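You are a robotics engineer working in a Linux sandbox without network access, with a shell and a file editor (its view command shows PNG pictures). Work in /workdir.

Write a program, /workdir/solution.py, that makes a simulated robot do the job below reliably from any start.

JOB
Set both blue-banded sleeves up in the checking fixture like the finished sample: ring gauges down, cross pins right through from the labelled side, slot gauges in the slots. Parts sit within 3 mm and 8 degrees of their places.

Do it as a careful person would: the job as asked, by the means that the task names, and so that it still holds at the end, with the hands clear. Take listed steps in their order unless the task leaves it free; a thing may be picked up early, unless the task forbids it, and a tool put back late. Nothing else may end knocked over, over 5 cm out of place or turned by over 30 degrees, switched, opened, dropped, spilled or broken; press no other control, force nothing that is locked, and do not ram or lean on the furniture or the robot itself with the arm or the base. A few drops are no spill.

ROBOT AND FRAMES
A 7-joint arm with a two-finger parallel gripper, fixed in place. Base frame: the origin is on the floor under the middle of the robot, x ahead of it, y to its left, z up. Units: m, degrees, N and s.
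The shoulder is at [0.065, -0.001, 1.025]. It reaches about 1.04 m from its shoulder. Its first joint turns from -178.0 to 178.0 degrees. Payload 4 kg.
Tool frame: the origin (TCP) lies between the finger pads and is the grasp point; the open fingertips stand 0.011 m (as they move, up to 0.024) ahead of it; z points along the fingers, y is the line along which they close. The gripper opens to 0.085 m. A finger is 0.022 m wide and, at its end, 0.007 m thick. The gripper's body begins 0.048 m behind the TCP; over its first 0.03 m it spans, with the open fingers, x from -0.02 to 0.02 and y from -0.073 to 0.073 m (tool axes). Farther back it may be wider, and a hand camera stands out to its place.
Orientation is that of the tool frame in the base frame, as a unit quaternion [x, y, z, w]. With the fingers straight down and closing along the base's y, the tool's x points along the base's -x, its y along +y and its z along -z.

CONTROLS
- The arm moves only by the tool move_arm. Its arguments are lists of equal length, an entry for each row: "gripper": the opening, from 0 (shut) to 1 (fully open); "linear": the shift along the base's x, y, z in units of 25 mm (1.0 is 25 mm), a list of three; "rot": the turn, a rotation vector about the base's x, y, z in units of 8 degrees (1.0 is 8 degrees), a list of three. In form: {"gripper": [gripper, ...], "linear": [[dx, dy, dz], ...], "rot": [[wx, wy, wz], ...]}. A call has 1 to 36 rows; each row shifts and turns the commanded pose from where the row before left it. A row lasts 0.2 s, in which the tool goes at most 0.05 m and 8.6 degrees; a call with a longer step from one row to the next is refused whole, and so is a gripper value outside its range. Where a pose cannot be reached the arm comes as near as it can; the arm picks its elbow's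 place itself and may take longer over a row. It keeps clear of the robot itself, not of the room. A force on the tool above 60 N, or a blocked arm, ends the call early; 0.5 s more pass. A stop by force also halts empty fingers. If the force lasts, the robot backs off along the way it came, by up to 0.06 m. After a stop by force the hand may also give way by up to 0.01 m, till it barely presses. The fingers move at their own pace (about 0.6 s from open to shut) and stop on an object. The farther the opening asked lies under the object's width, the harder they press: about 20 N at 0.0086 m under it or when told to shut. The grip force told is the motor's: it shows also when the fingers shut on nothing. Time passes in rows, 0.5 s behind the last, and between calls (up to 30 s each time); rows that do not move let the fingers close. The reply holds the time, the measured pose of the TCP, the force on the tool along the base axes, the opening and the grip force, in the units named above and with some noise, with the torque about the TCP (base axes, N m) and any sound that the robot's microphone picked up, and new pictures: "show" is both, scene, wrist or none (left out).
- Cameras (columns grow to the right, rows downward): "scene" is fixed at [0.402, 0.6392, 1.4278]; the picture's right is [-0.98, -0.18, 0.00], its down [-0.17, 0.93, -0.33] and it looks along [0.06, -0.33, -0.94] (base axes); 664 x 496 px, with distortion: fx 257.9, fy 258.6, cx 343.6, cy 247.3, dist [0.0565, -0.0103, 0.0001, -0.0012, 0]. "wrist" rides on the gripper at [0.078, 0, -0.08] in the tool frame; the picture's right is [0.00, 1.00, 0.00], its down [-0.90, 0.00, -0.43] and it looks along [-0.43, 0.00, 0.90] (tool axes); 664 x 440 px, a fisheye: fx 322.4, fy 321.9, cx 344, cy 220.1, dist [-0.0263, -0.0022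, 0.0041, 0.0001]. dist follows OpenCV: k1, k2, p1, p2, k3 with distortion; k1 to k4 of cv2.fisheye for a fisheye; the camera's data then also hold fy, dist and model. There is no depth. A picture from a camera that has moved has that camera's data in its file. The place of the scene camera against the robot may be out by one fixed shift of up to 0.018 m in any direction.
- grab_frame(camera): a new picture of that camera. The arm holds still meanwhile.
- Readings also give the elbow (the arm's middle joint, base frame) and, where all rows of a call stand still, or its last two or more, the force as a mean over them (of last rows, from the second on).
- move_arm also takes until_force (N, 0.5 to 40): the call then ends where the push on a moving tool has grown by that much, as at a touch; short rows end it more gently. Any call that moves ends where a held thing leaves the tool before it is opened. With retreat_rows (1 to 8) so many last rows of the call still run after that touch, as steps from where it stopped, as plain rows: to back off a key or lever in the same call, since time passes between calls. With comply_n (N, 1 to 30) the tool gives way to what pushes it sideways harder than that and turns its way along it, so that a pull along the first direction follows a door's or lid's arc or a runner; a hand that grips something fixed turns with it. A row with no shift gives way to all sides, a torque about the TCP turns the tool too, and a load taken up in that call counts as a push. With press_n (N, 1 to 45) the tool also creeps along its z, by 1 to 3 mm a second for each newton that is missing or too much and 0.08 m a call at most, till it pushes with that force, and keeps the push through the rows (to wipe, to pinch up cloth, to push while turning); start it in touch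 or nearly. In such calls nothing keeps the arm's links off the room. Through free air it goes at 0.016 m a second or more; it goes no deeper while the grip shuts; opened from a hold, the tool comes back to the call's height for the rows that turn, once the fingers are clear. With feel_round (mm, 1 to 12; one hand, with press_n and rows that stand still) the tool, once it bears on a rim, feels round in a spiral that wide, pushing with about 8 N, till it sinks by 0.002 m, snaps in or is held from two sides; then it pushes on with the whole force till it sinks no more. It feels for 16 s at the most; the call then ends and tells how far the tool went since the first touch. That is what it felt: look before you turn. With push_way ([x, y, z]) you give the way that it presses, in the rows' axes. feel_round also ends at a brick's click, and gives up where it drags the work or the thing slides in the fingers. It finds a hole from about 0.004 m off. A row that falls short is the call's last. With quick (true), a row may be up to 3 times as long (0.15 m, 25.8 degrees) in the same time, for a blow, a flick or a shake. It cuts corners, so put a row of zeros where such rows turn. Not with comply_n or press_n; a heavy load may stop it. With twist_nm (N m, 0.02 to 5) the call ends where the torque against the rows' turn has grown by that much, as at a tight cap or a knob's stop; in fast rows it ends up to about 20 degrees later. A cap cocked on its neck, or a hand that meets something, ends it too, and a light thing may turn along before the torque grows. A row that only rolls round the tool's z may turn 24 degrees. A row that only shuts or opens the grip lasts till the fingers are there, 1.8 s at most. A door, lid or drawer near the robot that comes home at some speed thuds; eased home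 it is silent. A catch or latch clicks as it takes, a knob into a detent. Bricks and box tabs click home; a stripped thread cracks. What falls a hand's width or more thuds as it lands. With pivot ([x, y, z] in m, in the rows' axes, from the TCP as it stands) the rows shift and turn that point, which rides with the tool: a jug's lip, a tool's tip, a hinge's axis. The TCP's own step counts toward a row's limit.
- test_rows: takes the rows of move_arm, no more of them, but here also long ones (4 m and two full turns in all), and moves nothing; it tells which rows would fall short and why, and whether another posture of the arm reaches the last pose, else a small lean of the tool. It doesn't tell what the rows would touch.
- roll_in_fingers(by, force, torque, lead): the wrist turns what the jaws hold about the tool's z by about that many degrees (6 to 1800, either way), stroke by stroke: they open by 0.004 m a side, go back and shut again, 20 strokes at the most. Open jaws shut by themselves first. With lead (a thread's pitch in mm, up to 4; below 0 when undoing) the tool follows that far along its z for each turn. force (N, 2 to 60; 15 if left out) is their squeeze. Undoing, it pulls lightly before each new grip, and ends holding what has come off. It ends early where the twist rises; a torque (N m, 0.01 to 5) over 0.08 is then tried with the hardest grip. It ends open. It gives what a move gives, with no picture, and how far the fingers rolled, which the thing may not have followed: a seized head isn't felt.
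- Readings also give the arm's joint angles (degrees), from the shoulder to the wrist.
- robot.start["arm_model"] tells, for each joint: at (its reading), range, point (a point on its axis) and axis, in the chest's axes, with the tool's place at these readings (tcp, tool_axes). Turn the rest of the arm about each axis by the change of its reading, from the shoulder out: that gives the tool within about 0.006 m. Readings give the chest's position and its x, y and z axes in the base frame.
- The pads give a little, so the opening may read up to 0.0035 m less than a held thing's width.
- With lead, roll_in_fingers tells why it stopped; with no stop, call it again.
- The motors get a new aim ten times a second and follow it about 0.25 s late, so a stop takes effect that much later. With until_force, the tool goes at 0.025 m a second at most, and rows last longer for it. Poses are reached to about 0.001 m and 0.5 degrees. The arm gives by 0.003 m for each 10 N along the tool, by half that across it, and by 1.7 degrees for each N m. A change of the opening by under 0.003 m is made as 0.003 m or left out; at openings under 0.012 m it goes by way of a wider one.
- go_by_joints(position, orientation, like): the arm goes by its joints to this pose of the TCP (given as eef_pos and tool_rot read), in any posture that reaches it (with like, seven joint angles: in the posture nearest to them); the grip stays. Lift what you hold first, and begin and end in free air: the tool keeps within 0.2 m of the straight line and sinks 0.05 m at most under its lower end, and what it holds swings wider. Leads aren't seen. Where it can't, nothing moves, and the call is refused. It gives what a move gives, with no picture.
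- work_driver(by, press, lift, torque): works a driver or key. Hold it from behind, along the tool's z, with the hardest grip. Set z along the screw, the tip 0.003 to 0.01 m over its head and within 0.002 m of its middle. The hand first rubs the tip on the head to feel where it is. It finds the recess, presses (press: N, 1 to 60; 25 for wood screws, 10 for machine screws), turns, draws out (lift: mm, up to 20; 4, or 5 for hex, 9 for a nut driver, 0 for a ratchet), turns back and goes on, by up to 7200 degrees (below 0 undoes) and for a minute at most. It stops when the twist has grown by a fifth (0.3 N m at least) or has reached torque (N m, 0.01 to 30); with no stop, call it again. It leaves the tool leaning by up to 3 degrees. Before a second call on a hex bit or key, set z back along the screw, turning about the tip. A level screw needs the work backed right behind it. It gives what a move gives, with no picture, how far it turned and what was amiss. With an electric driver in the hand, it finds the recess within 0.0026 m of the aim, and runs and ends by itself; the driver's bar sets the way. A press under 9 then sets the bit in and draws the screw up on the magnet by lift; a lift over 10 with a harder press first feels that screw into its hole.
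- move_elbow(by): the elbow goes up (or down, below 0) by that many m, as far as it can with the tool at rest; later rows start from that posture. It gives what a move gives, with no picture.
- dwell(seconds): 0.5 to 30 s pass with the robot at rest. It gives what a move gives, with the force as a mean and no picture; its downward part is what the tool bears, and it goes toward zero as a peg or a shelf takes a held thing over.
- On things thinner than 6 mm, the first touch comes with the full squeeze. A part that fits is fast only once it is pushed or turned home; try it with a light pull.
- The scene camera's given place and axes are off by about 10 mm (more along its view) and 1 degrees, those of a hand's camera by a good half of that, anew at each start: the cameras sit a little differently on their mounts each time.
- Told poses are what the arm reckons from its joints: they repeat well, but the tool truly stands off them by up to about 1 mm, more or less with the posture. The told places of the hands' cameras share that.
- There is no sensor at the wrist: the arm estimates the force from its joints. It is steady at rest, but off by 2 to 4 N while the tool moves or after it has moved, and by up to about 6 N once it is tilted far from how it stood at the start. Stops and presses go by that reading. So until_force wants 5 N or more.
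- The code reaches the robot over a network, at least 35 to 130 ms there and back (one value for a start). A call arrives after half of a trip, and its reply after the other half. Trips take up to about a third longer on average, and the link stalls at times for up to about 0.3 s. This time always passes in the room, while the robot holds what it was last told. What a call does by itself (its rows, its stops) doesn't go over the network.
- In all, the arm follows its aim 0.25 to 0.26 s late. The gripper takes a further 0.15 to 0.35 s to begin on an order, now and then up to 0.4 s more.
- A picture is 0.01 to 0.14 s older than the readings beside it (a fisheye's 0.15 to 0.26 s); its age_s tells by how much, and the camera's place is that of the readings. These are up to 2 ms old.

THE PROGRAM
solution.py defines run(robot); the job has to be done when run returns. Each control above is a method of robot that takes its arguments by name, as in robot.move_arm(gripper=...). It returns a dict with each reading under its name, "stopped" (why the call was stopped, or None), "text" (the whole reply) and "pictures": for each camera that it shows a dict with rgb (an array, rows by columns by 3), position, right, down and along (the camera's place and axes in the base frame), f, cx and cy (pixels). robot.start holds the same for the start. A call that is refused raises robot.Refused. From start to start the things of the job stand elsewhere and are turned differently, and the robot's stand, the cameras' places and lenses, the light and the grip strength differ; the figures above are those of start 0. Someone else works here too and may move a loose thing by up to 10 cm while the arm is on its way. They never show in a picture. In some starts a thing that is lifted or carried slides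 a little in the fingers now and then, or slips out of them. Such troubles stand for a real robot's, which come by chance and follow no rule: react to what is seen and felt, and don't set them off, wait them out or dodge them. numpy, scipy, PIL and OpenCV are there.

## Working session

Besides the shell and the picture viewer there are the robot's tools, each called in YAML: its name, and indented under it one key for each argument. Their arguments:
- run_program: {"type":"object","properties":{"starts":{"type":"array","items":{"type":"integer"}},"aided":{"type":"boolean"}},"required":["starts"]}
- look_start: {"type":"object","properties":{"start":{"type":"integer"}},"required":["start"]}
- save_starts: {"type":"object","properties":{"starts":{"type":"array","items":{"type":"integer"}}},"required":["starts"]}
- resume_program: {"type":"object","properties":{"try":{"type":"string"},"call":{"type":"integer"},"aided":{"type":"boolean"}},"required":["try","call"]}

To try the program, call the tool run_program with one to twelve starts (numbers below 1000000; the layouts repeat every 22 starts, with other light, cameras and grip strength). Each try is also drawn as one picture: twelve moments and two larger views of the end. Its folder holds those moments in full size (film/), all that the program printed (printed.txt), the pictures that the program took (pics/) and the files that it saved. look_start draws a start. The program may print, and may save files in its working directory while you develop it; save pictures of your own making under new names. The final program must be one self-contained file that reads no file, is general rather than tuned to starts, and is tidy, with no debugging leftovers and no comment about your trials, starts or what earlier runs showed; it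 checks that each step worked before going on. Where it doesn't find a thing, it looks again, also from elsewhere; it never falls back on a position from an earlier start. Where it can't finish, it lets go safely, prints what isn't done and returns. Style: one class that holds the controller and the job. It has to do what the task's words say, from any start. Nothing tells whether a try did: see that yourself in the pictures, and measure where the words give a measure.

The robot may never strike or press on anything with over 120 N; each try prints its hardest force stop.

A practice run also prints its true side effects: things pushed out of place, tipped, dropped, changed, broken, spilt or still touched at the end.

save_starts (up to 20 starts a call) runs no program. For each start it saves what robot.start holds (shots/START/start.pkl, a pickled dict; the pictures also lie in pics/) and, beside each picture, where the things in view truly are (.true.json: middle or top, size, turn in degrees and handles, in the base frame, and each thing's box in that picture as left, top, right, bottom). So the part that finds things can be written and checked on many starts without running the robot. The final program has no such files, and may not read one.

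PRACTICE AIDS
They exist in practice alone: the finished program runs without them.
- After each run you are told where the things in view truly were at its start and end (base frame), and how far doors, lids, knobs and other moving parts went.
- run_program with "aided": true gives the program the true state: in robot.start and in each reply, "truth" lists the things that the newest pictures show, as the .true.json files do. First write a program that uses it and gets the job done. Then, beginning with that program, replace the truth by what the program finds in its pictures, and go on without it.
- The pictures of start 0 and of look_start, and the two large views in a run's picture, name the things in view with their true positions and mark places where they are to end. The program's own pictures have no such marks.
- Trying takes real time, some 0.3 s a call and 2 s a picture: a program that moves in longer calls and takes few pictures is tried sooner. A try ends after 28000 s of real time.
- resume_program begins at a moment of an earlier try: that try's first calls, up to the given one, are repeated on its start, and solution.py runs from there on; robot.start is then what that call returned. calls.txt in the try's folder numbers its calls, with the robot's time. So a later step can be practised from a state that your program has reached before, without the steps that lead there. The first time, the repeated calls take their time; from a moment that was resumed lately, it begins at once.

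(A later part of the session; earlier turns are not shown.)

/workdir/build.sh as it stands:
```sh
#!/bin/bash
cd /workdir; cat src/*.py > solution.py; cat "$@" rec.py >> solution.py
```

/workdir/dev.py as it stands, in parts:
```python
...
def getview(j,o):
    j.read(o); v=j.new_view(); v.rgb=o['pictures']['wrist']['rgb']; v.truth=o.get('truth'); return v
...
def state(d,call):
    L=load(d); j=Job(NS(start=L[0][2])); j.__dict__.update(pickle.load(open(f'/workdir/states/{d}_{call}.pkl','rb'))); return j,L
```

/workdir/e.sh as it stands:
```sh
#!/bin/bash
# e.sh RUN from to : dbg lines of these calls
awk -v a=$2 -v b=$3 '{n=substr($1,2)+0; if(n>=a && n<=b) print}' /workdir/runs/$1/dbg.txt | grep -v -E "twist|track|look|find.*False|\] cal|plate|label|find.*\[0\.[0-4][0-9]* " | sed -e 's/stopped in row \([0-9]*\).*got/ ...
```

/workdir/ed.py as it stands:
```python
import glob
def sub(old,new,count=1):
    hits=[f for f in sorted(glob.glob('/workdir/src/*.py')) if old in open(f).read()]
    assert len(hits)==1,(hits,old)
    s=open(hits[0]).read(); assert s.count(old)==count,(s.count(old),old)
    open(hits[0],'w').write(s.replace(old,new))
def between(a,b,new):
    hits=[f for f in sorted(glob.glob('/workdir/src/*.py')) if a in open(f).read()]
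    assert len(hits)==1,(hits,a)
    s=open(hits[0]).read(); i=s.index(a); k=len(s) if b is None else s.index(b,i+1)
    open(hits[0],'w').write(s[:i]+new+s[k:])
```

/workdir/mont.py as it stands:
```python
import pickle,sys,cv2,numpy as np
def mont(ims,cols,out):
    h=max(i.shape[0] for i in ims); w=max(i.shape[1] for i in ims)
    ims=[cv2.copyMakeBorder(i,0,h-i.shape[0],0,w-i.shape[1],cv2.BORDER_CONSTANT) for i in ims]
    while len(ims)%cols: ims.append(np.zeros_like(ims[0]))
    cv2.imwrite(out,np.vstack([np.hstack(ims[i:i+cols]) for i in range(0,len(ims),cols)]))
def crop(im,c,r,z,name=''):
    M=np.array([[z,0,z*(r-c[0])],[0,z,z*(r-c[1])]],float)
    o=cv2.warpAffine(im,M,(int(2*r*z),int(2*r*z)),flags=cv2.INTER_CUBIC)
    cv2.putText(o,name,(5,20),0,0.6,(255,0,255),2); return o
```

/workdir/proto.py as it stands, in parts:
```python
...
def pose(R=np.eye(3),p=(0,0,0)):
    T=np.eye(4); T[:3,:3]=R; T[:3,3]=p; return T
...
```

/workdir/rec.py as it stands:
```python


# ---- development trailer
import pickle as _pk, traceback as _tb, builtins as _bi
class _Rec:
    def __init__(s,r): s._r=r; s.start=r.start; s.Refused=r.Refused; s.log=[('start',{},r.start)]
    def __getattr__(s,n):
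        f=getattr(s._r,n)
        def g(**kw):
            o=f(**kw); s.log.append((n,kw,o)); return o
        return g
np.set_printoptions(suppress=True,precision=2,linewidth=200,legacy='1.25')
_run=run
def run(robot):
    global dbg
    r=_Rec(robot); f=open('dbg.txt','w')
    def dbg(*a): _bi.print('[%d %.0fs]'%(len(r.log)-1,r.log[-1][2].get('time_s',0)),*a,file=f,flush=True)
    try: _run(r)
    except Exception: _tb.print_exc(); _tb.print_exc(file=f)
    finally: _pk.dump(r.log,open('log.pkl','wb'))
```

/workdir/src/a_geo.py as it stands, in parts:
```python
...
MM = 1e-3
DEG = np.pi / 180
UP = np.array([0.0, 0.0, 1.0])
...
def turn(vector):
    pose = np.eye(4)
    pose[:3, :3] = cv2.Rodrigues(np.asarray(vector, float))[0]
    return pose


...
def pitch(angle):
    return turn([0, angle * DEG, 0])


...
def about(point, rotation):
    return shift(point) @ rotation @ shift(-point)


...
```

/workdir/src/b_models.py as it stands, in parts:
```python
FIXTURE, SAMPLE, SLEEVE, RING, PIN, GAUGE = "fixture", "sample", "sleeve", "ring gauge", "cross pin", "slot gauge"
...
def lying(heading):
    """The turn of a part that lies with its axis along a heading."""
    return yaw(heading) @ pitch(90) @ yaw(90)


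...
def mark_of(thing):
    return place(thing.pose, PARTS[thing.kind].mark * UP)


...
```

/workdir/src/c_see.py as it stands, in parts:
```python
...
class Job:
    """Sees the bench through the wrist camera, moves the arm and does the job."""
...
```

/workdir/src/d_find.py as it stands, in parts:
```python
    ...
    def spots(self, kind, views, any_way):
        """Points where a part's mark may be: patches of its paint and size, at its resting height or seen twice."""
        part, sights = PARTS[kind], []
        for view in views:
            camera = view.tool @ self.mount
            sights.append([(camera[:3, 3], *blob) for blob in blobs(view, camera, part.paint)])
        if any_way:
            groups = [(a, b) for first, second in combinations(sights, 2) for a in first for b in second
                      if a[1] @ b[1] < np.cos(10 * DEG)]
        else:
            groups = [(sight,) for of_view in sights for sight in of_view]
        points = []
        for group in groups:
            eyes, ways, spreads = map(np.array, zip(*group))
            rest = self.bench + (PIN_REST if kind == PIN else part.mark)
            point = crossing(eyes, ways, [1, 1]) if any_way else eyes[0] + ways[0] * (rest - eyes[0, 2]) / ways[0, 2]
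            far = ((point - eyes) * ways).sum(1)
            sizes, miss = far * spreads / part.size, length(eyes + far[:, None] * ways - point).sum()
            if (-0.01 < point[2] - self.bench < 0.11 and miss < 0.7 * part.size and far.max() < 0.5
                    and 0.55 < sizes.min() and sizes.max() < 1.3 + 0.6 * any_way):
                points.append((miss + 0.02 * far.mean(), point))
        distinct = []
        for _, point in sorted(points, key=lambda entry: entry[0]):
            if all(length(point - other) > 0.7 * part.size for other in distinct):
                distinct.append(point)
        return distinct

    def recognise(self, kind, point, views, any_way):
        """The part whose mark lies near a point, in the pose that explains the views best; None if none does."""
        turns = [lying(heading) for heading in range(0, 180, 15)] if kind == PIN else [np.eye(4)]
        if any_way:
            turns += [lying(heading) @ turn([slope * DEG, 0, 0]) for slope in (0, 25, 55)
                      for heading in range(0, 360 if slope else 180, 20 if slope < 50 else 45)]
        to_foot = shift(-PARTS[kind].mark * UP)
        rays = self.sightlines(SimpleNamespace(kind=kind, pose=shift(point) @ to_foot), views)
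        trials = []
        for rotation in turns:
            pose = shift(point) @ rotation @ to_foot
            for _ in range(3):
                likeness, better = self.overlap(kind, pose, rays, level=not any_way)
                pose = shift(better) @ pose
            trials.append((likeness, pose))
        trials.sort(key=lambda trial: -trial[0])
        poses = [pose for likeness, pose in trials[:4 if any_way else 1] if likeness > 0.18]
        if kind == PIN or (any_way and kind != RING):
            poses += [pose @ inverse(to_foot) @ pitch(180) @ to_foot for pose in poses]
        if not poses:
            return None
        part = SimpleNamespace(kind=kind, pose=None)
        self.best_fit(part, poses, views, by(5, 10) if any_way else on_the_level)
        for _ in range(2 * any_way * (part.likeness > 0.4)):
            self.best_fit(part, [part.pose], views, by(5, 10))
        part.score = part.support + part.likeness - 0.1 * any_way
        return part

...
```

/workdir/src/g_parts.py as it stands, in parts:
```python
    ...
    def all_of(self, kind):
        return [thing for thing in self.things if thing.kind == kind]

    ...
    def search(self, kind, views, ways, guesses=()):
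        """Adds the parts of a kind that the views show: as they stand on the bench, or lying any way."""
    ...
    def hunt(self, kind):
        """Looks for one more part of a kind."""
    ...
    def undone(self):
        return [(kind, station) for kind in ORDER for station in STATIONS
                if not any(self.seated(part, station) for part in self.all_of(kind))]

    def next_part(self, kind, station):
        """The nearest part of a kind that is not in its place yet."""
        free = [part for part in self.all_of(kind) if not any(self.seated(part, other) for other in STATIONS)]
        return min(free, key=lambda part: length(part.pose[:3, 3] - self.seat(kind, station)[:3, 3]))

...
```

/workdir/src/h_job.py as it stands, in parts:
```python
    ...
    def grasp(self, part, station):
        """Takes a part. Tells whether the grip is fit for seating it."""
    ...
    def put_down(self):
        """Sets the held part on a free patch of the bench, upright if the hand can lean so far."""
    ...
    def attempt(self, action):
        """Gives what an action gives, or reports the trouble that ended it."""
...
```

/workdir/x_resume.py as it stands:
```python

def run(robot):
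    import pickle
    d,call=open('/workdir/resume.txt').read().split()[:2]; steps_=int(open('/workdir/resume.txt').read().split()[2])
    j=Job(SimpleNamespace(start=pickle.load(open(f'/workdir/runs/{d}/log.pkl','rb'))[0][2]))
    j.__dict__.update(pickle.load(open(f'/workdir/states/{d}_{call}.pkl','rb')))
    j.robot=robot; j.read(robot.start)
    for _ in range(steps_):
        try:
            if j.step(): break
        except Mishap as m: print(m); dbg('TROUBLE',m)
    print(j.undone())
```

```bash
cd /workdir && python - <<'EOF'
from ed import *
sub('''            if (-0.01 < point[2] - self.bench < 0.11 and miss < 0.7 * part.size and far.max() < 0.5
                    and 0.55 < sizes.min() and sizes.max() < 1.3 + 0.6 * any_way):
''','''            # A part that has fallen may hide most of its paint, or merge with a shadow.
            least, most = (0.35, 1.9) if any_way else (0.55, 1.3)
            if (-0.025 < point[2] - self.bench < 0.11 and miss < 0.7 * part.size and far.max() < 0.5
                    and least < sizes.min() and sizes.max() < most):
''')
sub('''            turns += [lying(heading) @ turn([slope * DEG, 0, 0]) for slope in (0, 25, 55)
                      for heading in range(0, 360 if slope else 180, 20 if slope < 50 else 45)]
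''','''            turns += [pitch(180)] + [lying(heading) @ turn([slope * DEG, 0, 0]) for slope in (0, 25, 55)
                                     for heading in range(0, 360 if slope else 180, 20 if slope < 50 else 45)]
''')
EOF
cat > t_up2.py <<'EOF'
from dev import *
j,L=state('023_start45',135)
def D(*a):
    if a[0]=='find' and a[4].sum()>0.7: print('   ',*a)
Job.search.__globals__['dbg']=D
for calls in ((136,138,140),range(142,155,2),range(156,167,2),range(168,183,2),range(184,195,2)):
    V=[getview(j,L[i][2]) for i in calls]; keep=list(j.things)
    t=time.time(); print([(p*1000).round() for p in j.spots(GAUGE,V,True)]); j.search(GAUGE,V,[False,True]); print(round(time.time()-t),[(mark_of(r)*1000).round() for r in j.all_of(GAUGE)]); j.things=keep
EOF
python t_up2.py | sed 's/array//g; s/  */ /g'
```

```text
[([340., 609., 823.]), ([656., 123., 755.]), ([435., 475., 733.])]
 find slot gauge [435.26 478.56 767.56] [-0.04 -0.02 -1. ] [0.78 0.58] True True
2 [([657., 121., 757.]), ([434., 478., 747.])]
[([340., 609., 824.]), ([657., 122., 757.]), ([431., 482., 730.]), ([444., 468., 749.]), ([656., 130., 767.])]
 find slot gauge [434.89 478.34 767.43] [-0.03 0.03 -1. ] [0.79 0.6 ] True True
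 find slot gauge [435. 478.34 767.45] [-0.03 0.03 -1. ] [0.78 0.59] True False
8 [([657., 121., 757.]), ([434., 479., 746.])]
[([340., 608., 825.]), ([658., 123., 750.]), ([758., 710., 743.]), ([764., 708., 775.]), ([781., 719., 725.]), ([781., 725., 716.])]
 find slot gauge [776.31 705.3 757.52] [-0.4 0.45 -0.8 ] [0.49 0.35] False True
 find slot gauge [766.66 729.79 736.21] [-0. 0. 1.] [0.28 0.45] True True
 find slot gauge [771.38 713.06 761.54] [-0.11 0.01 -0.99] [0.41 0.32] False True
 find slot gauge [771.12 712.73 761.56] [-0.11 0.05 -0.99] [0.41 0.3 ] False True
10 [([657., 121., 757.])]
[([340., 608., 823.]), ([657., 121., 757.]), ([435., 479., 721.]), ([435., 479., 733.]), ([438., 468., 744.]), ([425., 481., 742.])]
 find slot gauge [434.81 478.96 767.06] [-0. -0.02 -1. ] [0.77 0.6 ] True True
 find slot gauge [434.82 478.93 767.05] [-0. -0.02 -1. ] [0.77 0.59] True False
 find slot gauge [434.82 478.93 767.06] [-0.01 -0.02 -1. ] [0.77 0.59] True False
 find slot gauge [434.82 478.91 767.06] [-0. -0.02 -1. ] [0.77 0.59] True False
17 [([657., 121., 757.]), ([435., 478., 746.])]
[([340., 609., 823.]), ([447., 470., 750.]), ([656., 121., 746.])]
 find slot gauge [434.19 478.1 767.99] [ 0.03 0.03 -1. ] [0.78 0.53] True True
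4 [([657., 121., 757.]), ([435., 479., 747.])]
```

```bash
cd /workdir && echo "023_start45 134 25" > resume.txt && ./build.sh x_resume.py
```

```text
(no output)
```

resume_program:
  try: "023_start45"
  call: 134

```text
start 45: the program ran to its end; ended at 554 s after 148 calls; force stops 0; side effects: none; picture: runs/024_start45/film.png
truly, at the start (base frame, m): ring gauge middle [0.615, 0.433, 0.744], turned 42.0 degrees; blue-banded sleeve middle [0.37, 0.485, 0.764], turned 156.0 degrees; cross pin middle [0.495, 0.28, 0.743], turned 173.0 degrees; slot gauge middle [0.464, 0.403, 0.75], turned -146.0 degrees; ring gauge middle [0.683, 0.22, 0.744], turned 120.0 degrees; blue-banded sleeve middle [0.762, 0.051, 0.764], turned 88.0 degrees; cross pin middle [0.562, 0.147, 0.743], turned -145.0 degrees; slot gauge middle [0.656, 0.121, 0.75], turned -101.0 degrees; checking fixture middle [0.587, 0.332, 0.768], turned -45.0 degrees
truly, at the end (base frame, m): ring gauge middle [0.552, 0.368, 0.76], turned 42.0 degrees; blue-banded sleeve middle [0.551, 0.368, 0.78], turned 135.0 degrees; cross pin middle [0.541, 0.357, 0.788], turned -44.0 degrees; slot gauge middle [0.551, 0.368, 0.817], turned -134.0 degrees; ring gauge middle [0.622, 0.297, 0.76], turned 121.0 degrees; blue-banded sleeve middle [0.622, 0.297, 0.78], turned 137.0 degrees; cross pin middle [0.611, 0.286, 0.788], turned -45.0 degrees; slot gauge middle [0.623, 0.297, 0.817], turned -44.0 degrees; checking fixture middle [0.587, 0.332, 0.768], turned -45.0 degrees; bore plug middle [0.845, 0.279, 0.753], turned -135.0 degrees; bore plug middle [0.834, 0.318, 0.753], turned -135.0 degrees; pulse button middle [0.858, 0.422, 0.81], slid to -0.0 (shut 0.0, open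 0.004); demagnetiser power switch middle [0.911, 0.475, 0.816], turned to 0.0 degrees (shut 0.0, open 60.0); setting master middle [1.025, 0.12, 0.765], turned -135.0 degrees
truly, parts that move: pulse button slides from 0 (shut) to 4 (open) mm: -0 at the start, -0 to -0 on the way, -0 at the end; demagnetiser power switch turns from 0 (shut) to 60 (open) degrees: 0 at the start, 0 to 0 on the way, 0 at the end; vice jaw slides from 0 (shut) to 36 (open) mm: 0 at the start, 0 to 0 on the way, 0 at the end; vice crank turns from 0 (shut) to 3240 (open) degrees: 0 at the start, 0 to 0 on the way, 0 at the end; comparator head slides from 0 (shut) to 42 (open) mm: 0.3 at the start, 0.3 to 0.3 on the way, 0.3 at the end; comparator power button slides from 0 (shut) to 4 (open) mm: -0 at the start, -0 to -0 on the way, -0 at the end; parts scale tare button slides from 0 (shut) to 2 (open) mm: -0 at the start, -0 to -0 on the way, -0 at the end
a slot gauge has to be taken another way
a slot gauge slipped out of the fingers
a slot gauge slipped out of the fingers
[]
```

```bash
cd /workdir && ./e.sh 024_start45 0 100 | grep -E "plan|put down|TROUBLE|find|hover" | cut -c1-110; cat > x_flip.py <<'EOF'


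class Flipper(Job):
    """Development only: stands the first sleeve on its head before the job begins."""
    flipping, flipped = False, False
    def confirm(self, part, views):
        return True if self.flipping else super().confirm(part, views)
    def set_part(self, kind, station):
        if not self.flipped:
            self.flipping = self.flipped = True
            part = self.next_part(kind, station)
            other = [p for p in self.all_of(kind) if p is not part][0]
            for n in range(4):
                if part.pose[2, 2] < -0.9: break
                part.pose = part.pose @ about(29 * MM * UP, pitch(180))
                self.grasp(part, station)
                self.put_down()
                self.hunt(kind)
                part = [p for p in self.all_of(kind) if p is not other][0]
                dbg("FLIP", n, part.pose[:3, 2])
                if abs(part.pose[2, 2]) > 0.9: break
            self.flipping = False
        return super().set_part(kind, station)


def run(robot):
    job = Flipper(robot)
    for _ in range(14):
        job.attempt(job.step)
        if len(job.undone()) <= 6: break
    print(job.undone()[0])
EOF
./build.sh x_flip.py
```

```text
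[14] find slot gauge [434.78 477.96 767.39] [-0. 0.05 -1. ] [0.78 0.58] True True
[14] plan slot gauge 3.4 84.5 open 0.056 0.009 lean 29.0 heading 153.0
[16] hover slot gauge [0.63 0.69] [-0.9 0.69 -0. -0. -0. -0. ]
[20] TROUBLE a slot gauge has to be taken another way
[20] put down 49.612 46 38.794 slope -14.076
[34] find slot gauge [403. 462.56 756.84] [-0.85 0.43 -0.29] [0.79 0.88] True True
[34] plan slot gauge 11.2 40.8 open 0.046 0.021 lean 57.0 heading -27.0
[40] hover slot gauge [0.72 0.86] [-0.14 0.03 -0. -0. -0. 0.68]
[40] plan slot gauge 11.2 40.8 open 0.046 0.021 lean 57.0 heading -26.0
[40] drag plan 0.070 [60 0] [-0.03 -0.03 0. ]
[40] plan slot gauge 11.2 40.9 open 0.046 0.021 lean 57.0 heading -26.0
[42] hover slot gauge [0.79 0.88] [-1.42 0.02 0. 0. 0. -0.54]
[80] plan slot gauge 0.0 0.5 open 0.046 0.021 lean 0.0 heading 14.0
[82] hover slot gauge [0.8 0.87] [-0.11 -0.21 -0. 0. 0. 0. ]
[87] TROUBLE a slot gauge slipped out of the fingers
[93] find slot gauge [653.56 124.73 736.21] [0. 0. 1.] [0.86 0.84] True True
[93] plan slot gauge 0.0 0.5 open 0.046 0.021 lean 0.0 heading 9.0
[95] hover slot gauge [0.81 0.88] [ 0.5 -0.56 -0. 0. 0. 0. ]
[100] TROUBLE a slot gauge slipped out of the fingers
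```

run_program:
  starts: [54,47]

```text
start 54: the program ran to its end; ended at 326 s after 126 calls; force stops 0; side effects: none; picture: runs/025_start54/film.png
truly, at the start (base frame, m): ring gauge middle [0.556, 0.447, 0.744], turned 0.0 degrees; blue-banded sleeve middle [0.398, 0.688, 0.764], turned 134.0 degrees; cross pin middle [0.305, 0.524, 0.743], turned 130.0 degrees; slot gauge middle [0.436, 0.612, 0.75], turned 125.0 degrees; ring gauge middle [0.49, 0.338, 0.744], turned -133.0 degrees; blue-banded sleeve middle [0.312, 0.237, 0.764], turned -138.0 degrees; cross pin middle [0.264, 0.356, 0.743], turned 106.0 degrees; slot gauge middle [0.402, 0.133, 0.75], turned 178.0 degrees; bore plug middle [0.545, 0.2, 0.753], turned 180.0 degrees; bore plug middle [0.565, 0.235, 0.753], turned 180.0 degrees; pulse button middle [0.655, 0.292, 0.81], slid to -0.0 (shut 0.0, open 0.004); comparator head middle [0.763, 0.1, 0.922], slid to 0.0003 (shut 0.0, open 0.042); setting master middle [0.56, -0.04, 0.765], turned 180.0 degrees; demagnetiser power switch middle [0.73, 0.292, 0.816], turned to 0.0 degrees (shut 0.0, open 60.0); checking fixture middle [0.4, 0.42, 0.768], turned -90.0 degrees; comparator power button middle [0.742, -0.006, 0.79], slid to -0.0 (shut 0.0, open 0.004)
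truly, at the end (base frame, m): ring gauge middle [0.556, 0.447, 0.744], turned 0.0 degrees; blue-banded sleeve middle [0.401, 0.469, 0.78], turned 0.0 degrees; cross pin middle [0.305, 0.524, 0.743], turned 130.0 degrees; slot gauge middle [0.436, 0.612, 0.75], turned 125.0 degrees; ring gauge middle [0.49, 0.338, 0.744], turned -133.0 degrees; blue-banded sleeve middle [0.4, 0.37, 0.78], turned 180.0 degrees; cross pin middle [0.264, 0.356, 0.743], turned 106.0 degrees; slot gauge middle [0.402, 0.133, 0.75], turned 178.0 degrees; checking fixture middle [0.4, 0.42, 0.768], turned -90.0 degrees; bore plug middle [0.565, 0.235, 0.753], turned 180.0 degrees; bore plug middle [0.545, 0.2, 0.753], turned 180.0 degrees; glued sample middle [0.411, 0.79, 0.784], turned -90.0 degrees
truly, parts that move: pulse button slides from 0 (shut) to 4 (open) mm: -0 at the start, -0 to -0 on the way, -0 at the end; comparator head slides from 0 (shut) to 42 (open) mm: 0.3 at the start, 0.3 to 42 on the way, 42 at the end; demagnetiser power switch turns from 0 (shut) to 60 (open) degrees: 0 at the start, 0 to 0 on the way, 0 at the end; comparator power button slides from 0 (shut) to 4 (open) mm: -0 at the start, -0 to -0 on the way, -0 at the end; vice jaw slides from 0 (shut) to 36 (open) mm: 0 at the start, 0 to 0 on the way, 0 at the end; vice crank turns from 0 (shut) to 3240 (open) degrees: 0 at the start, 0 to 0 on the way, 0 at the end; comparator zero button slides from 0 (shut) to 4 (open) mm: -0 at the start, -0 to -0 on the way, -0 at the end
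Trouble: a sleeve has to be taken another way.
('ring gauge', 'left')

start 47: the program ran to its end; ended at 339 s after 127 calls; force stops 0; side effects: none; picture: runs/025_start47/film.png
truly, at the start (base frame, m): ring gauge middle [0.466, 0.553, 0.744], turned 39.0 degrees; blue-banded sleeve middle [0.318, 0.611, 0.764], turned 38.0 degrees; cross pin middle [0.476, 0.324, 0.743], turned 162.0 degrees; slot gauge middle [0.316, 0.474, 0.75], turned -78.0 degrees; ring gauge middle [0.663, 0.324, 0.744], turned -51.0 degrees; blue-banded sleeve middle [0.77, 0.228, 0.764], turned 64.0 degrees; cross pin middle [0.596, 0.255, 0.743], turned -19.0 degrees; slot gauge middle [0.676, 0.239, 0.75], turned -46.0 degrees
truly, at the end (base frame, m): ring gauge middle [0.466, 0.553, 0.744], turned 39.0 degrees; blue-banded sleeve middle [0.517, 0.474, 0.78], turned -45.0 degrees; cross pin middle [0.476, 0.324, 0.743], turned 162.0 degrees; slot gauge middle [0.316, 0.472, 0.75], turned -78.0 degrees; ring gauge middle [0.663, 0.324, 0.744], turned -51.0 degrees; blue-banded sleeve middle [0.587, 0.404, 0.78], turned 135.0 degrees; cross pin middle [0.596, 0.255, 0.743], turned -19.0 degrees; checking fixture middle [0.552, 0.438, 0.768], turned -45.0 degrees; bore plug middle [0.799, 0.424, 0.753], turned -135.0 degrees; bore plug middle [0.81, 0.385, 0.753], turned -135.0 degrees; pulse button middle [0.822, 0.528, 0.81], slid to -0.0 (shut 0.0, open 0.004); demagnetiser power switch middle [0.875, 0.581, 0.816], turned to 0.0 degrees (shut 0.0, open 60.0); glued sample middle [0.298, 0.708, 0.784], turned -45.0 degrees
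truly, parts that move: pulse button slides from 0 (shut) to 4 (open) mm: -0 at the start, -0 to -0 on the way, -0 at the end; demagnetiser power switch turns from 0 (shut) to 60 (open) degrees: 0 at the start, 0 to 0 on the way, 0 at the end; vice jaw slides from 0 (shut) to 36 (open) mm: 0 at the start, 0 to 0 on the way, 0 at the end; vice crank turns from 0 (shut) to 3240 (open) degrees: 0 at the start, 0 to 0 on the way, 0 at the end; comparator head slides from 0 (shut) to 42 (open) mm: 0.3 at the start, 0.3 to 0.3 on the way, 0.3 at the end; comparator power button slides from 0 (shut) to 4 (open) mm: -0 at the start, -0 to -0 on the way, -0 at the end; comparator zero button slides from 0 (shut) to 4 (open) mm: -0 at the start, -0 to -0 on the way, -0 at the end
Trouble: a sleeve has to be taken another way.
('ring gauge', 'left')
```

```bash
cd /workdir && ls && cat e.sh d.sh build.sh final.sh && ls runs | tail -20 && ./e.sh 025_start54 0 130
```

```text
base.py
build.sh
cal1.pkl
cal2.pkl
cal5.pkl
cal8.pkl
d.sh
dev.py
e.sh
ed.py
final.sh
inhand.pkl
lint.py
mkstate.py
mont.py
parts1.pkl
pics
proto.py
rec.py
resume.txt
runs
shots
show.py
solution.py
src
src_v12
start0
states
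t1.py
t10.py
t11.py
t12.py
t13.py
t14.py
t15.py
t16.py
t17.py
t18.py
t19.py
t2.py
t20.py
t21.py
t22.py
t23.py
t24.py
t25.py
t26.py
t27.py
t28.py
t29.py
t3.py
t4.py
t5.py
t6.py
t7.py
t8.py
t9.py
t_ring.py
t_ring2.py
t_sample.py
t_smoke.py
t_touch.py
t_turn.py
t_turn2.py
t_turn3.py
t_up.py
t_up2.py
v
vis0.py
x_drop.py
x_flip.py
x_forget.py
x_resume.py
x_survey.py
x_unflip.py
#!/bin/bash
# e.sh RUN from to : dbg lines of these calls
awk -v a=$2 -v b=$3 '{n=substr($1,2)+0; if(n>=a && n<=b) print}' /workdir/runs/$1/dbg.txt | grep -v -E "twist|track|look|find.*False|\] cal|plate|label|find.*\[0\.[0-4][0-9]* " | sed -e 's/stopped in row \([0-9]*\).*got/r\1/' -e 's/array//' -e 's/\(\.[0-9][0-9][0-9]\)[0-9]*/\1/g' -e 's/  */ /g' -e 's/ [0-9]*s\]/]/' | cut -c1-140
#!/bin/bash
# d.sh RUN : short form of dbg.txt
cat /workdir/runs/$1/dbg.txt | grep -v -E "twist|track|look|find.*False|\] cal|plate|label" | sed -e 's/stopped in row \([0-9]*\).*got/r\1/' -e 's/array//' -e 's/\(\.[0-9][0-9][0-9][0-9]\)[0-9]*/\1/g' -e 's/  */ /g' | cut -c1-150
#!/bin/bash
cd /workdir; cat src/*.py > solution.py; cat "$@" rec.py >> solution.py
#!/bin/bash
cd /workdir; cat src/*.py | grep -v -E '^\s*dbg\(' | sed 's/, pixels=pixels, found=found)/)/' > solution.py
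021_start25
021_start26
021_start29
021_start33
022_start2
022_start7
022_start9
023_start44
023_start45
023_start47
023_start48
023_start49
023_start52
023_start54
023_start56
023_start57
023_start59
024_start45
025_start47
025_start54
[2] fixture 0.863 [400.12 420.14 726.99]
[22] find sample [420.85 790.61 734.46] [ 0. -0. 1.] [0.64 0.87] True True
[22] find sleeve [312.19 237.06 734.46] [0. 0. 1.] [0.65 0.41] True True
[22] find sleeve [398.13 689.32 734.46] [0. 0. 1.] [0.63 0.41] True True
[22] find ring gauge [490.99 338.4 734.46] [0. 0. 1.] [0.88 0.78] True True
[22] find ring gauge [556.16 446.87 734.46] [0. 0. 1.] [0.87 0.77] True True
[22] find cross pin [283.97 362.04 743.06] [-0.96 -0.27 -0. ] [0.72 0.85] True True
[22] find cross pin [321.15 538.37 743.06] [-0.76 -0.65 0. ] [0.72 0.84] True True
[22] find slot gauge [436.64 612.21 734.46] [-0. -0. 1.] [0.78 0.88] True True
[22] find slot gauge [402.01 132.75 734.46] [-0. -0. 1.] [0.75 0.83] True True
[22] plan sleeve 2.9 86.7 open 0.056 0.014 lean 30.0 heading -169.0
[29] shut 0.034 21.9 [-0.01 0.05 0.23]
[29] put down 50.086 58 30.515 slope -1.835
[31] stopped stopped in row 12: the arm was blocked (forearm on something outside); the commanded pose is now the measured one [ 9.04 1.65 2
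[36] unwind [-7.0, 61.3, -51.0, 51.1, -7.1, 109.2, 114.6]
[43] find sleeve [425.06 265.25 752.31] [ 0.86 -0.51 -0.01] [0.8 0.83] True True
[43] FLIP 0 [ 0.86 -0.51 -0.01]
[43] plan sleeve 13.0 17.8 open 0.056 0.042 lean 50.0 heading -31.0
[49] plan sleeve 13.0 17.8 open 0.056 0.042 lean 50.0 heading -31.0
[49] drag plan 0.041 [30 0] [-0. -0.04 0. ]
[49] plan sleeve 22.0 27.9 open 0.056 0.042 lean 45.0 heading -31.0
[55] shut 0.034 21.8 [-0.02 -0.55 0.28]
[55] put down 4.186 -40 0.009 slope 89.746
[57] stopped r14 [0.34 0.25 3.97]
[67] find sleeve [456.81 234.7 791.94] [-0. -0.01 -1. ] [0.69 0.4 ] True True
[67] FLIP 1 [-0. -0.01 -1. ]
[67] plan sleeve 2.7 86.5 open 0.056 0.014 lean 30.0 heading -14.0
[69] hover sleeve [0.71 0.73] [-0.55 -0.56 0. 0. -0. 0. ]
[73] shut 0.034 22.0 [ 0.72 -0.12 0.3 ]
[73] TROUBLE a sleeve has to be taken another way
[73] put down 54.067 56 32.654 slope -4.164
[85] find sleeve [460.08 247.93 753.2 ] [ 0.02 -1. -0.02] [0.79 0.81] True True
[85] plan sleeve 13.4 17.2 open 0.056 0.042 lean 56.0 heading 91.0
[91] hover sleeve [0.78 0.83] [ 0.17 -0.03 -0. 0. 0. -0.18]
[91] plan sleeve 13.7 17.5 open 0.056 0.042 lean 56.0 heading 91.0
[91] drag plan 0.336 [15 0] [-0.03 0.03 0. ]
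[91] plan sleeve 12.2 19.8 open 0.056 0.042 lean 39.0 heading 86.0
[93] hover sleeve [0.74 0.83] [ 0.16 -0.48 -0. -0. -0. 0.03]
[97] shut 0.034 21.9 [ 0.3 -0.04 0.35]
[98] grip sleeve [0.81 0.78] [-0.54 0.33 0.15 -0.02 -0.87 0.02] 0.034
[100] grip sleeve [0.76 0.81] [-0.3 0.32 -0.23 -0.04 -0.77 0.03] 0.034
[105] pushed [-0.32 0.48 0.83] [-1.8, -0.1, 6.9]
[106] grip sleeve [0.67 0.82] [-0.3 0.27 -0.37 -0.02 -0.86 0.01] 0.034
[106] short 0.924
[110] inspect sleeve [0.69 0.9 ] [('left', ([ -0.15, 0.06, 0.88, 0.66, 0.25, -179.89]))]
[110] plan sleeve 0.7 1.3 open 0.056 0.042 lean 5.0 heading 23.0
[112] hover sleeve [0.69 0.62] [ 0.12 0.27 0. -0. 0. -0. ]
[116] shut 0.034 21.7 [ 0.39 -0.2 0.19]
[117] grip sleeve [0.67 0.73] [-0.23 0.22 0.29 0.03 0.33 -0. ] 0.034
[119] grip sleeve [0.8 0.77] [-0.05 0.24 -0.75 0.01 -0.32 -0. ] 0.034
[121] stopped r20 [ 0.39 -0.08 4.04]
[121] pushed [0.08 0.39 1.04] [0.1, 1.1, -1.4]
[122] grip sleeve [0.7 0.77] [-0.29 0.29 -0.66 0.04 -0.62 -0. ] 0.034
[122] short 1.075
[126] inspect sleeve [0.71 0.89] [('right', ([-0.24, 0.28, 0.67, -0.08, 0.27, 89.84]))]
```

```bash
cd /workdir && cat src/e_move.py
```

```text
    # -------------------------------------------------------------------------------------- moving

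    def follow(self, poses, **options):
        """Runs the tool through poses, a row for each. Tells whether it got to the last."""
        for first in range(0, len(poses), 36):
            batch = poses[first:first + 36]
            rows = np.array([gap(a, b) for a, b in zip([self.aim] + batch, batch)])
            reply = self.read(self.robot.move_arm(
                gripper=[self.opening / FULL_OPENING] * len(rows), linear=(rows[:, :3] / 0.025).tolist(),
                rot=(rows[:, 3:] / (8 * DEG)).tolist(), **options))
            # Rows count from the commanded pose, which the arm follows with some play.
            lag = gap(batch[-1], self.tool)
            cut_short = bool(reply["stopped"]) or length(lag[:3]) > 10 * MM or length(lag[3:]) > 5 * DEG
            self.aim = self.tool if cut_short or length(lag[:3]) > 1.5 * MM else nudged(batch[-1], 0.6 * lag)
            if self.held:
                self.held.pose = self.tool @ self.held.grip
                if self.width < self.held.width - 6 * MM:
                    part, self.held = self.held, None
                    raise self.lose(part, "slipped out of the fingers")
            if cut_short:
                dbg("stopped", reply["stopped"], lag[:3] / MM)
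                return False
        return True

    def glide(self, goal, step=0.015, **options):
        return self.follow(steps(self.aim, goal, step) or [goal], **options)

    def settle(self, goal):
        for _ in range(3):
            if length(goal[:3, 3] - self.tool[:3, 3]) > 0.5 * MM:
                self.follow([goal] * 2)

    def set_fingers(self, width):
        self.opening = min(width, FULL_OPENING)
        self.follow([self.aim] * 3)

    def look(self):
        self.follow([self.aim] * 2, show="wrist")
        view = self.new_view()
        if self.clutter is not None and not self.held:
            self.carve(view)
        return view

    def lean_and_heading(self, tool):
        lean = swing(-UP, tool[:3, 2])
        return gap(np.eye(4), lean)[3:], bearing(lean[:3, :3].T @ tool[:3, 0])

    def crossing_poses(self, goal):
        """Poses on the straight way from the tool to a goal, turning the way round that the wrist allows."""
        (lean, heading), (last_lean, last_heading) = self.lean_and_heading(self.aim), self.lean_and_heading(goal)
        outward, last_outward = bearing(self.aim[:3, 3] - self.shoulder), bearing(goal[:3, 3] - self.shoulder)
        wrist = self.reply["joint angles"][6]
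        twist = wrist + wrap(heading - outward - wrist)
        last_twist = twist + wrap(last_heading - last_outward - twist)
        if abs(last_twist) > 185:
            last_twist = wrap(last_twist)
        swivel = wrap(last_outward - outward) + last_twist - twist
        across = goal[:3, 3] - self.aim[:3, 3]
        turning = abs(swivel) + length(last_lean - lean) / DEG
        count = int(max(length(across) / (0.025 if self.held else 0.035), turning / 7)) + 1
        return np.array([shift(self.aim[:3, 3] + share * across) @ turn(lean + share * (last_lean - lean))
                         @ grip_turn(heading + share * swivel) for share in np.arange(count + 1) / count])

    def path_to(self, goal):
        """Poses that lead up, across and down to a goal, high enough for the hand and its load to clear everything."""
        poses = self.crossing_poses(goal)
        if self.bench is not None:
            points = hand_hull(max(self.width, self.opening))
            if self.held:
                points = np.r_[points, place(self.held.grip, SKINS[self.held.kind])]
            depths = self.depths(poses, points, np.maximum(self.relief(self.held, 16 * MM), 0.05)).max(1)
            poses[:, 2, 3] = np.maximum(poses[:, 2, 3], min((poses[:, 2, 3] + depths).max() + 0.02, self.bench + 0.24))
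        return steps(self.aim, poses[0], 0.02) + list(poses[1:]) + steps(poses[-1], goal, 0.02)

    def rise(self):
        self.glide(shift(max(0, self.shoulder[2] - self.aim[2, 3]) * UP) @ self.aim, 0.02)

    def twisted(self):
        """Whether the wrist has flipped over, or the elbow has wandered far to a side."""
        ahead = unit(self.tool[:3, 3] - WRIST_TO_TCP * self.tool[:3, 2] - self.shoulder)
        swing_of_elbow = angle_between(np.cross(ahead, self.reply["elbow"] - self.shoulder), np.cross(ahead, UP))
        return self.reply["joint angles"][5] < 5 or swing_of_elbow > 45

    def unwind(self):
        """Takes the arm by its joints to its easiest posture, high over the bench."""
        self.rise()
        outward = float(bearing(self.tool[:3, 3] - self.shoulder))
        home = shift(self.shoulder) @ yaw(outward) @ shift([0.48, 0, 0.03]) @ grip_turn(0)
        dbg("unwind", self.reply["joint angles"])
        try:
            self.read(self.robot.go_by_joints(
                position=home[:3, 3].tolist(), orientation=Rotation.from_matrix(home[:3, :3]).as_quat().tolist(),
                like=[outward, 24, 0, 73, 0, 83, 0]))
            self.aim = self.tool
        except self.robot.Refused:
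            self.follow(self.path_to(home))

    def travel(self, goal):
        """Goes to a pose by way of free air; where a joint comes to its end, once more from an easy posture."""
        if self.follow(self.path_to(goal)):
            return
        if not self.reply["stopped"]:
            self.unwind()
            if self.follow(self.path_to(goal)):
                return
        self.shunned.append(goal)
        raise Mishap("the arm was stopped on its way")

    # ------------------------------------------------------------------------------------ planning

    def strain(self, tools):
        """How awkward tool poses are for the arm; above 100 where it can't take them."""
        fingers = tools[..., :3, 2]
        wrist = tools[..., :3, 3] - WRIST_TO_TCP * fingers - self.shoulder
        span, ahead = length(wrist), unit(wrist)
        opening = np.arccos(np.clip((FOREARM ** 2 + span ** 2 - UPPER_ARM ** 2) / (2 * FOREARM * span), -1, 1))
        forearm = ahead * np.cos(opening)[..., None] - unit(UP - ahead * ahead[..., 2:]) * np.sin(opening)[..., None]
        bend, lean = angle_between(forearm, fingers), angle_between(fingers, -UP)
        # The wrist may flip over where some swing of the elbow lines the forearm up with the fingers.
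        least_bend = angle_between(fingers, ahead) - opening / DEG
        twist = abs(wrap(bearing(tools[..., :3, 1]) + 90 - bearing(wrist)))
        return (np.interp(span, (0.27, 0.33, 0.69, 0.72, 0.725), (200, 0, 0, 6, 200))
                + np.interp(least_bend, (8, 26), (20, 0)) + np.interp(bend, (98, 110, 114), (0, 6, 200))
                + np.interp(twist, (0, 130, 180), (0, 1, 4)) + np.interp(lean, (0, 30, 60, 65), (0, 2, 8, 200)))

    def carve(self, view):
        """Lowers the map of unknown clutter wherever a view looks through to the bare bench."""
        pale = cv2.dilate(cv2.erode(np.uint8(view.paints == BENCH), np.ones((13, 13))), np.ones((9, 9)))
        patches = cv2.connectedComponents(pale)[1].astype(np.float32)
        camera = view.tool @ self.mount
        cells = self.corner + grid(*map(np.arange, self.clutter.shape)) * CELL
        near = np.flatnonzero(length(cells - camera[:2, 3]) < 1.7 * (camera[2, 3] - self.bench))

        def patch_behind(which, height):
            points = np.c_[cells[which], np.full(len(which), self.bench + height)]
            pixels = project(view.lens, place(inverse(camera), points))
            return pick(patches, pixels, cv2.INTER_NEAREST).astype(int) * within(view, pixels)

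        # Other things have pale tops too: the bench is the patch that lies most where it was seen before.
        bench = 1 + np.bincount(patch_behind(near, 0), self.sightings.flat[near] + 0.1, 2)[1:].argmax()
        self.sightings.flat[near] += patch_behind(near, 0) == bench
        for height in (0, 0.01, 0.02, 0.035, 0.05, 0.07, 0.09, 0.12):
            near = near[self.clutter.flat[near] > height]
            self.clutter.flat[near[patch_behind(near, height) == bench]] = height

    def relief(self, without, margin):
        """Heights over the bench of all but one thing, widened by a margin."""
        if self.clutter is None:
            return np.full((1, 1), 0.1)
        known, explained = np.zeros_like(self.clutter), np.zeros_like(self.clutter)
        for thing in self.things:
            half = 26 if thing is self.fixture else 17
            cells = grid(*[np.arange(-half, half + 1)] * 2) + ((thing.pose[:2, 3] - self.corner) / CELL).astype(int)
            cells = np.clip(cells, 0, len(known) - 1)
            above = np.c_[self.corner + cells * CELL, np.full(len(cells), self.bench + 1)]
            depths = cast([(thing.pose, SHAPES[thing.kind])], above, np.tile(-UP, (len(cells), 1)))[0]
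            for layer in [explained] * (thing is not self.held) + [known] * (thing is not without):
                np.maximum.at(layer, tuple(cells.T), np.maximum(1 - depths, 0))
        # Clutter can only stand behind the bench's front edge.
        bare = cv2.findNonZero(cv2.erode(np.uint8(self.sightings >= 3), np.ones((15, 15))))
        bench = cv2.convexHull(np.r_[bare, bare + (300 * self.area[1::-1, 1]).astype(np.int32)])
        unknown = self.clutter * cv2.fillConvexPoly(np.zeros_like(known), bench, 1)
        unknown *= cv2.erode(widen(explained, 24 * MM), np.ones((9, 9))) == 0
        unknown *= self.clutter > widen(explained + 0.02 * (explained > 0), 20 * MM)
        return widen(np.maximum(known, unknown), margin)

    def heights(self, relief, points):
        cells = np.clip(np.rint((points[..., :2] - self.corner) / CELL).astype(int), 0, len(relief) - 1)
        return relief[cells[..., 0], cells[..., 1]]

    def depths(self, tools, points, relief):
        """How deep points of the hand lie in the relief at each tool pose; below 0 where they are clear."""
        where = points @ np.swapaxes(tools[..., :3, :3], -1, -2) + tools[..., None, :3, 3]
        return self.bench + self.heights(relief, where) - where[..., 2]

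    def cost(self, tools, width, without=None):
        """How poor tool poses are, for the arm's reach and for the room round the hand."""
        points, total = hand_hull(width), self.strain(tools)
        for margin, weight in ((0, 0.8), (4 * MM, 0.3), (12 * MM, 0.06)):
            depth = self.depths(tools, points, self.relief(without, margin)) / MM
            total += weight * np.minimum(depth, 40).max(-1, initial=0)
        for failed in self.shunned:
            total += 10 * np.exp(-(abs(tools - failed) @ [1, 1, 1, 5]).sum(-1))
        lowest = (points @ tools[..., 2, :3, None])[..., 0].min(-1) + tools[..., 2, 3]
        return total + 200 * (lowest < self.bench + MM)

    def look_at(self, frame, eye, heading=0):
        """Takes a picture of a frame's origin, from as near to a place in that frame as the arm and the room allow."""
        if self.twisted():
            self.unwind()
        turns = grid(np.arange(-90, 91, 15), np.arange(-15, 56, 10))
        shifts = grid((-0.2, -0.1, -0.05, 0, 0.04, 0.08, 0.14), (0, 0.03, 0.07))
        eyes = place(frame, eye) + shifts @ [unit((frame[:3, 3] - self.shoulder) * [1, 1, 0]), UP]
        hands = np.array([grip_turn(bearing(frame[:3, 1]) + heading + more, tilt) for more, tilt in turns])
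        tools = np.array([shift(spot) for spot in eyes])[:, None] @ hands @ shift(-self.mount[:3, 3])
        sights = np.einsum("ni,nmij->nmj", unit(frame[:3, 3] - eyes), (tools @ self.mount)[..., :3, :2])
        off_centre = length(np.arcsin(sights) / DEG * [0.67, 1] + [0, 8])
        costs = (self.cost(shift(-0.03 * UP) @ tools, FULL_OPENING) + 100 * abs(shifts).sum(1)[:, None]
                 + 0.1 * abs(turns[:, 0]) + np.interp(off_centre, (0, 15, 30, 60), (0, 2, 10, 100)))
        self.opening = self.opening if self.held else FULL_OPENING
        dbg("look", costs.min().round(1), shifts[costs.min(1).argmin()], turns[costs.min(0).argmin()])
        self.travel(tools.reshape(-1, 4, 4)[costs.argmin()])
        return self.look()
```

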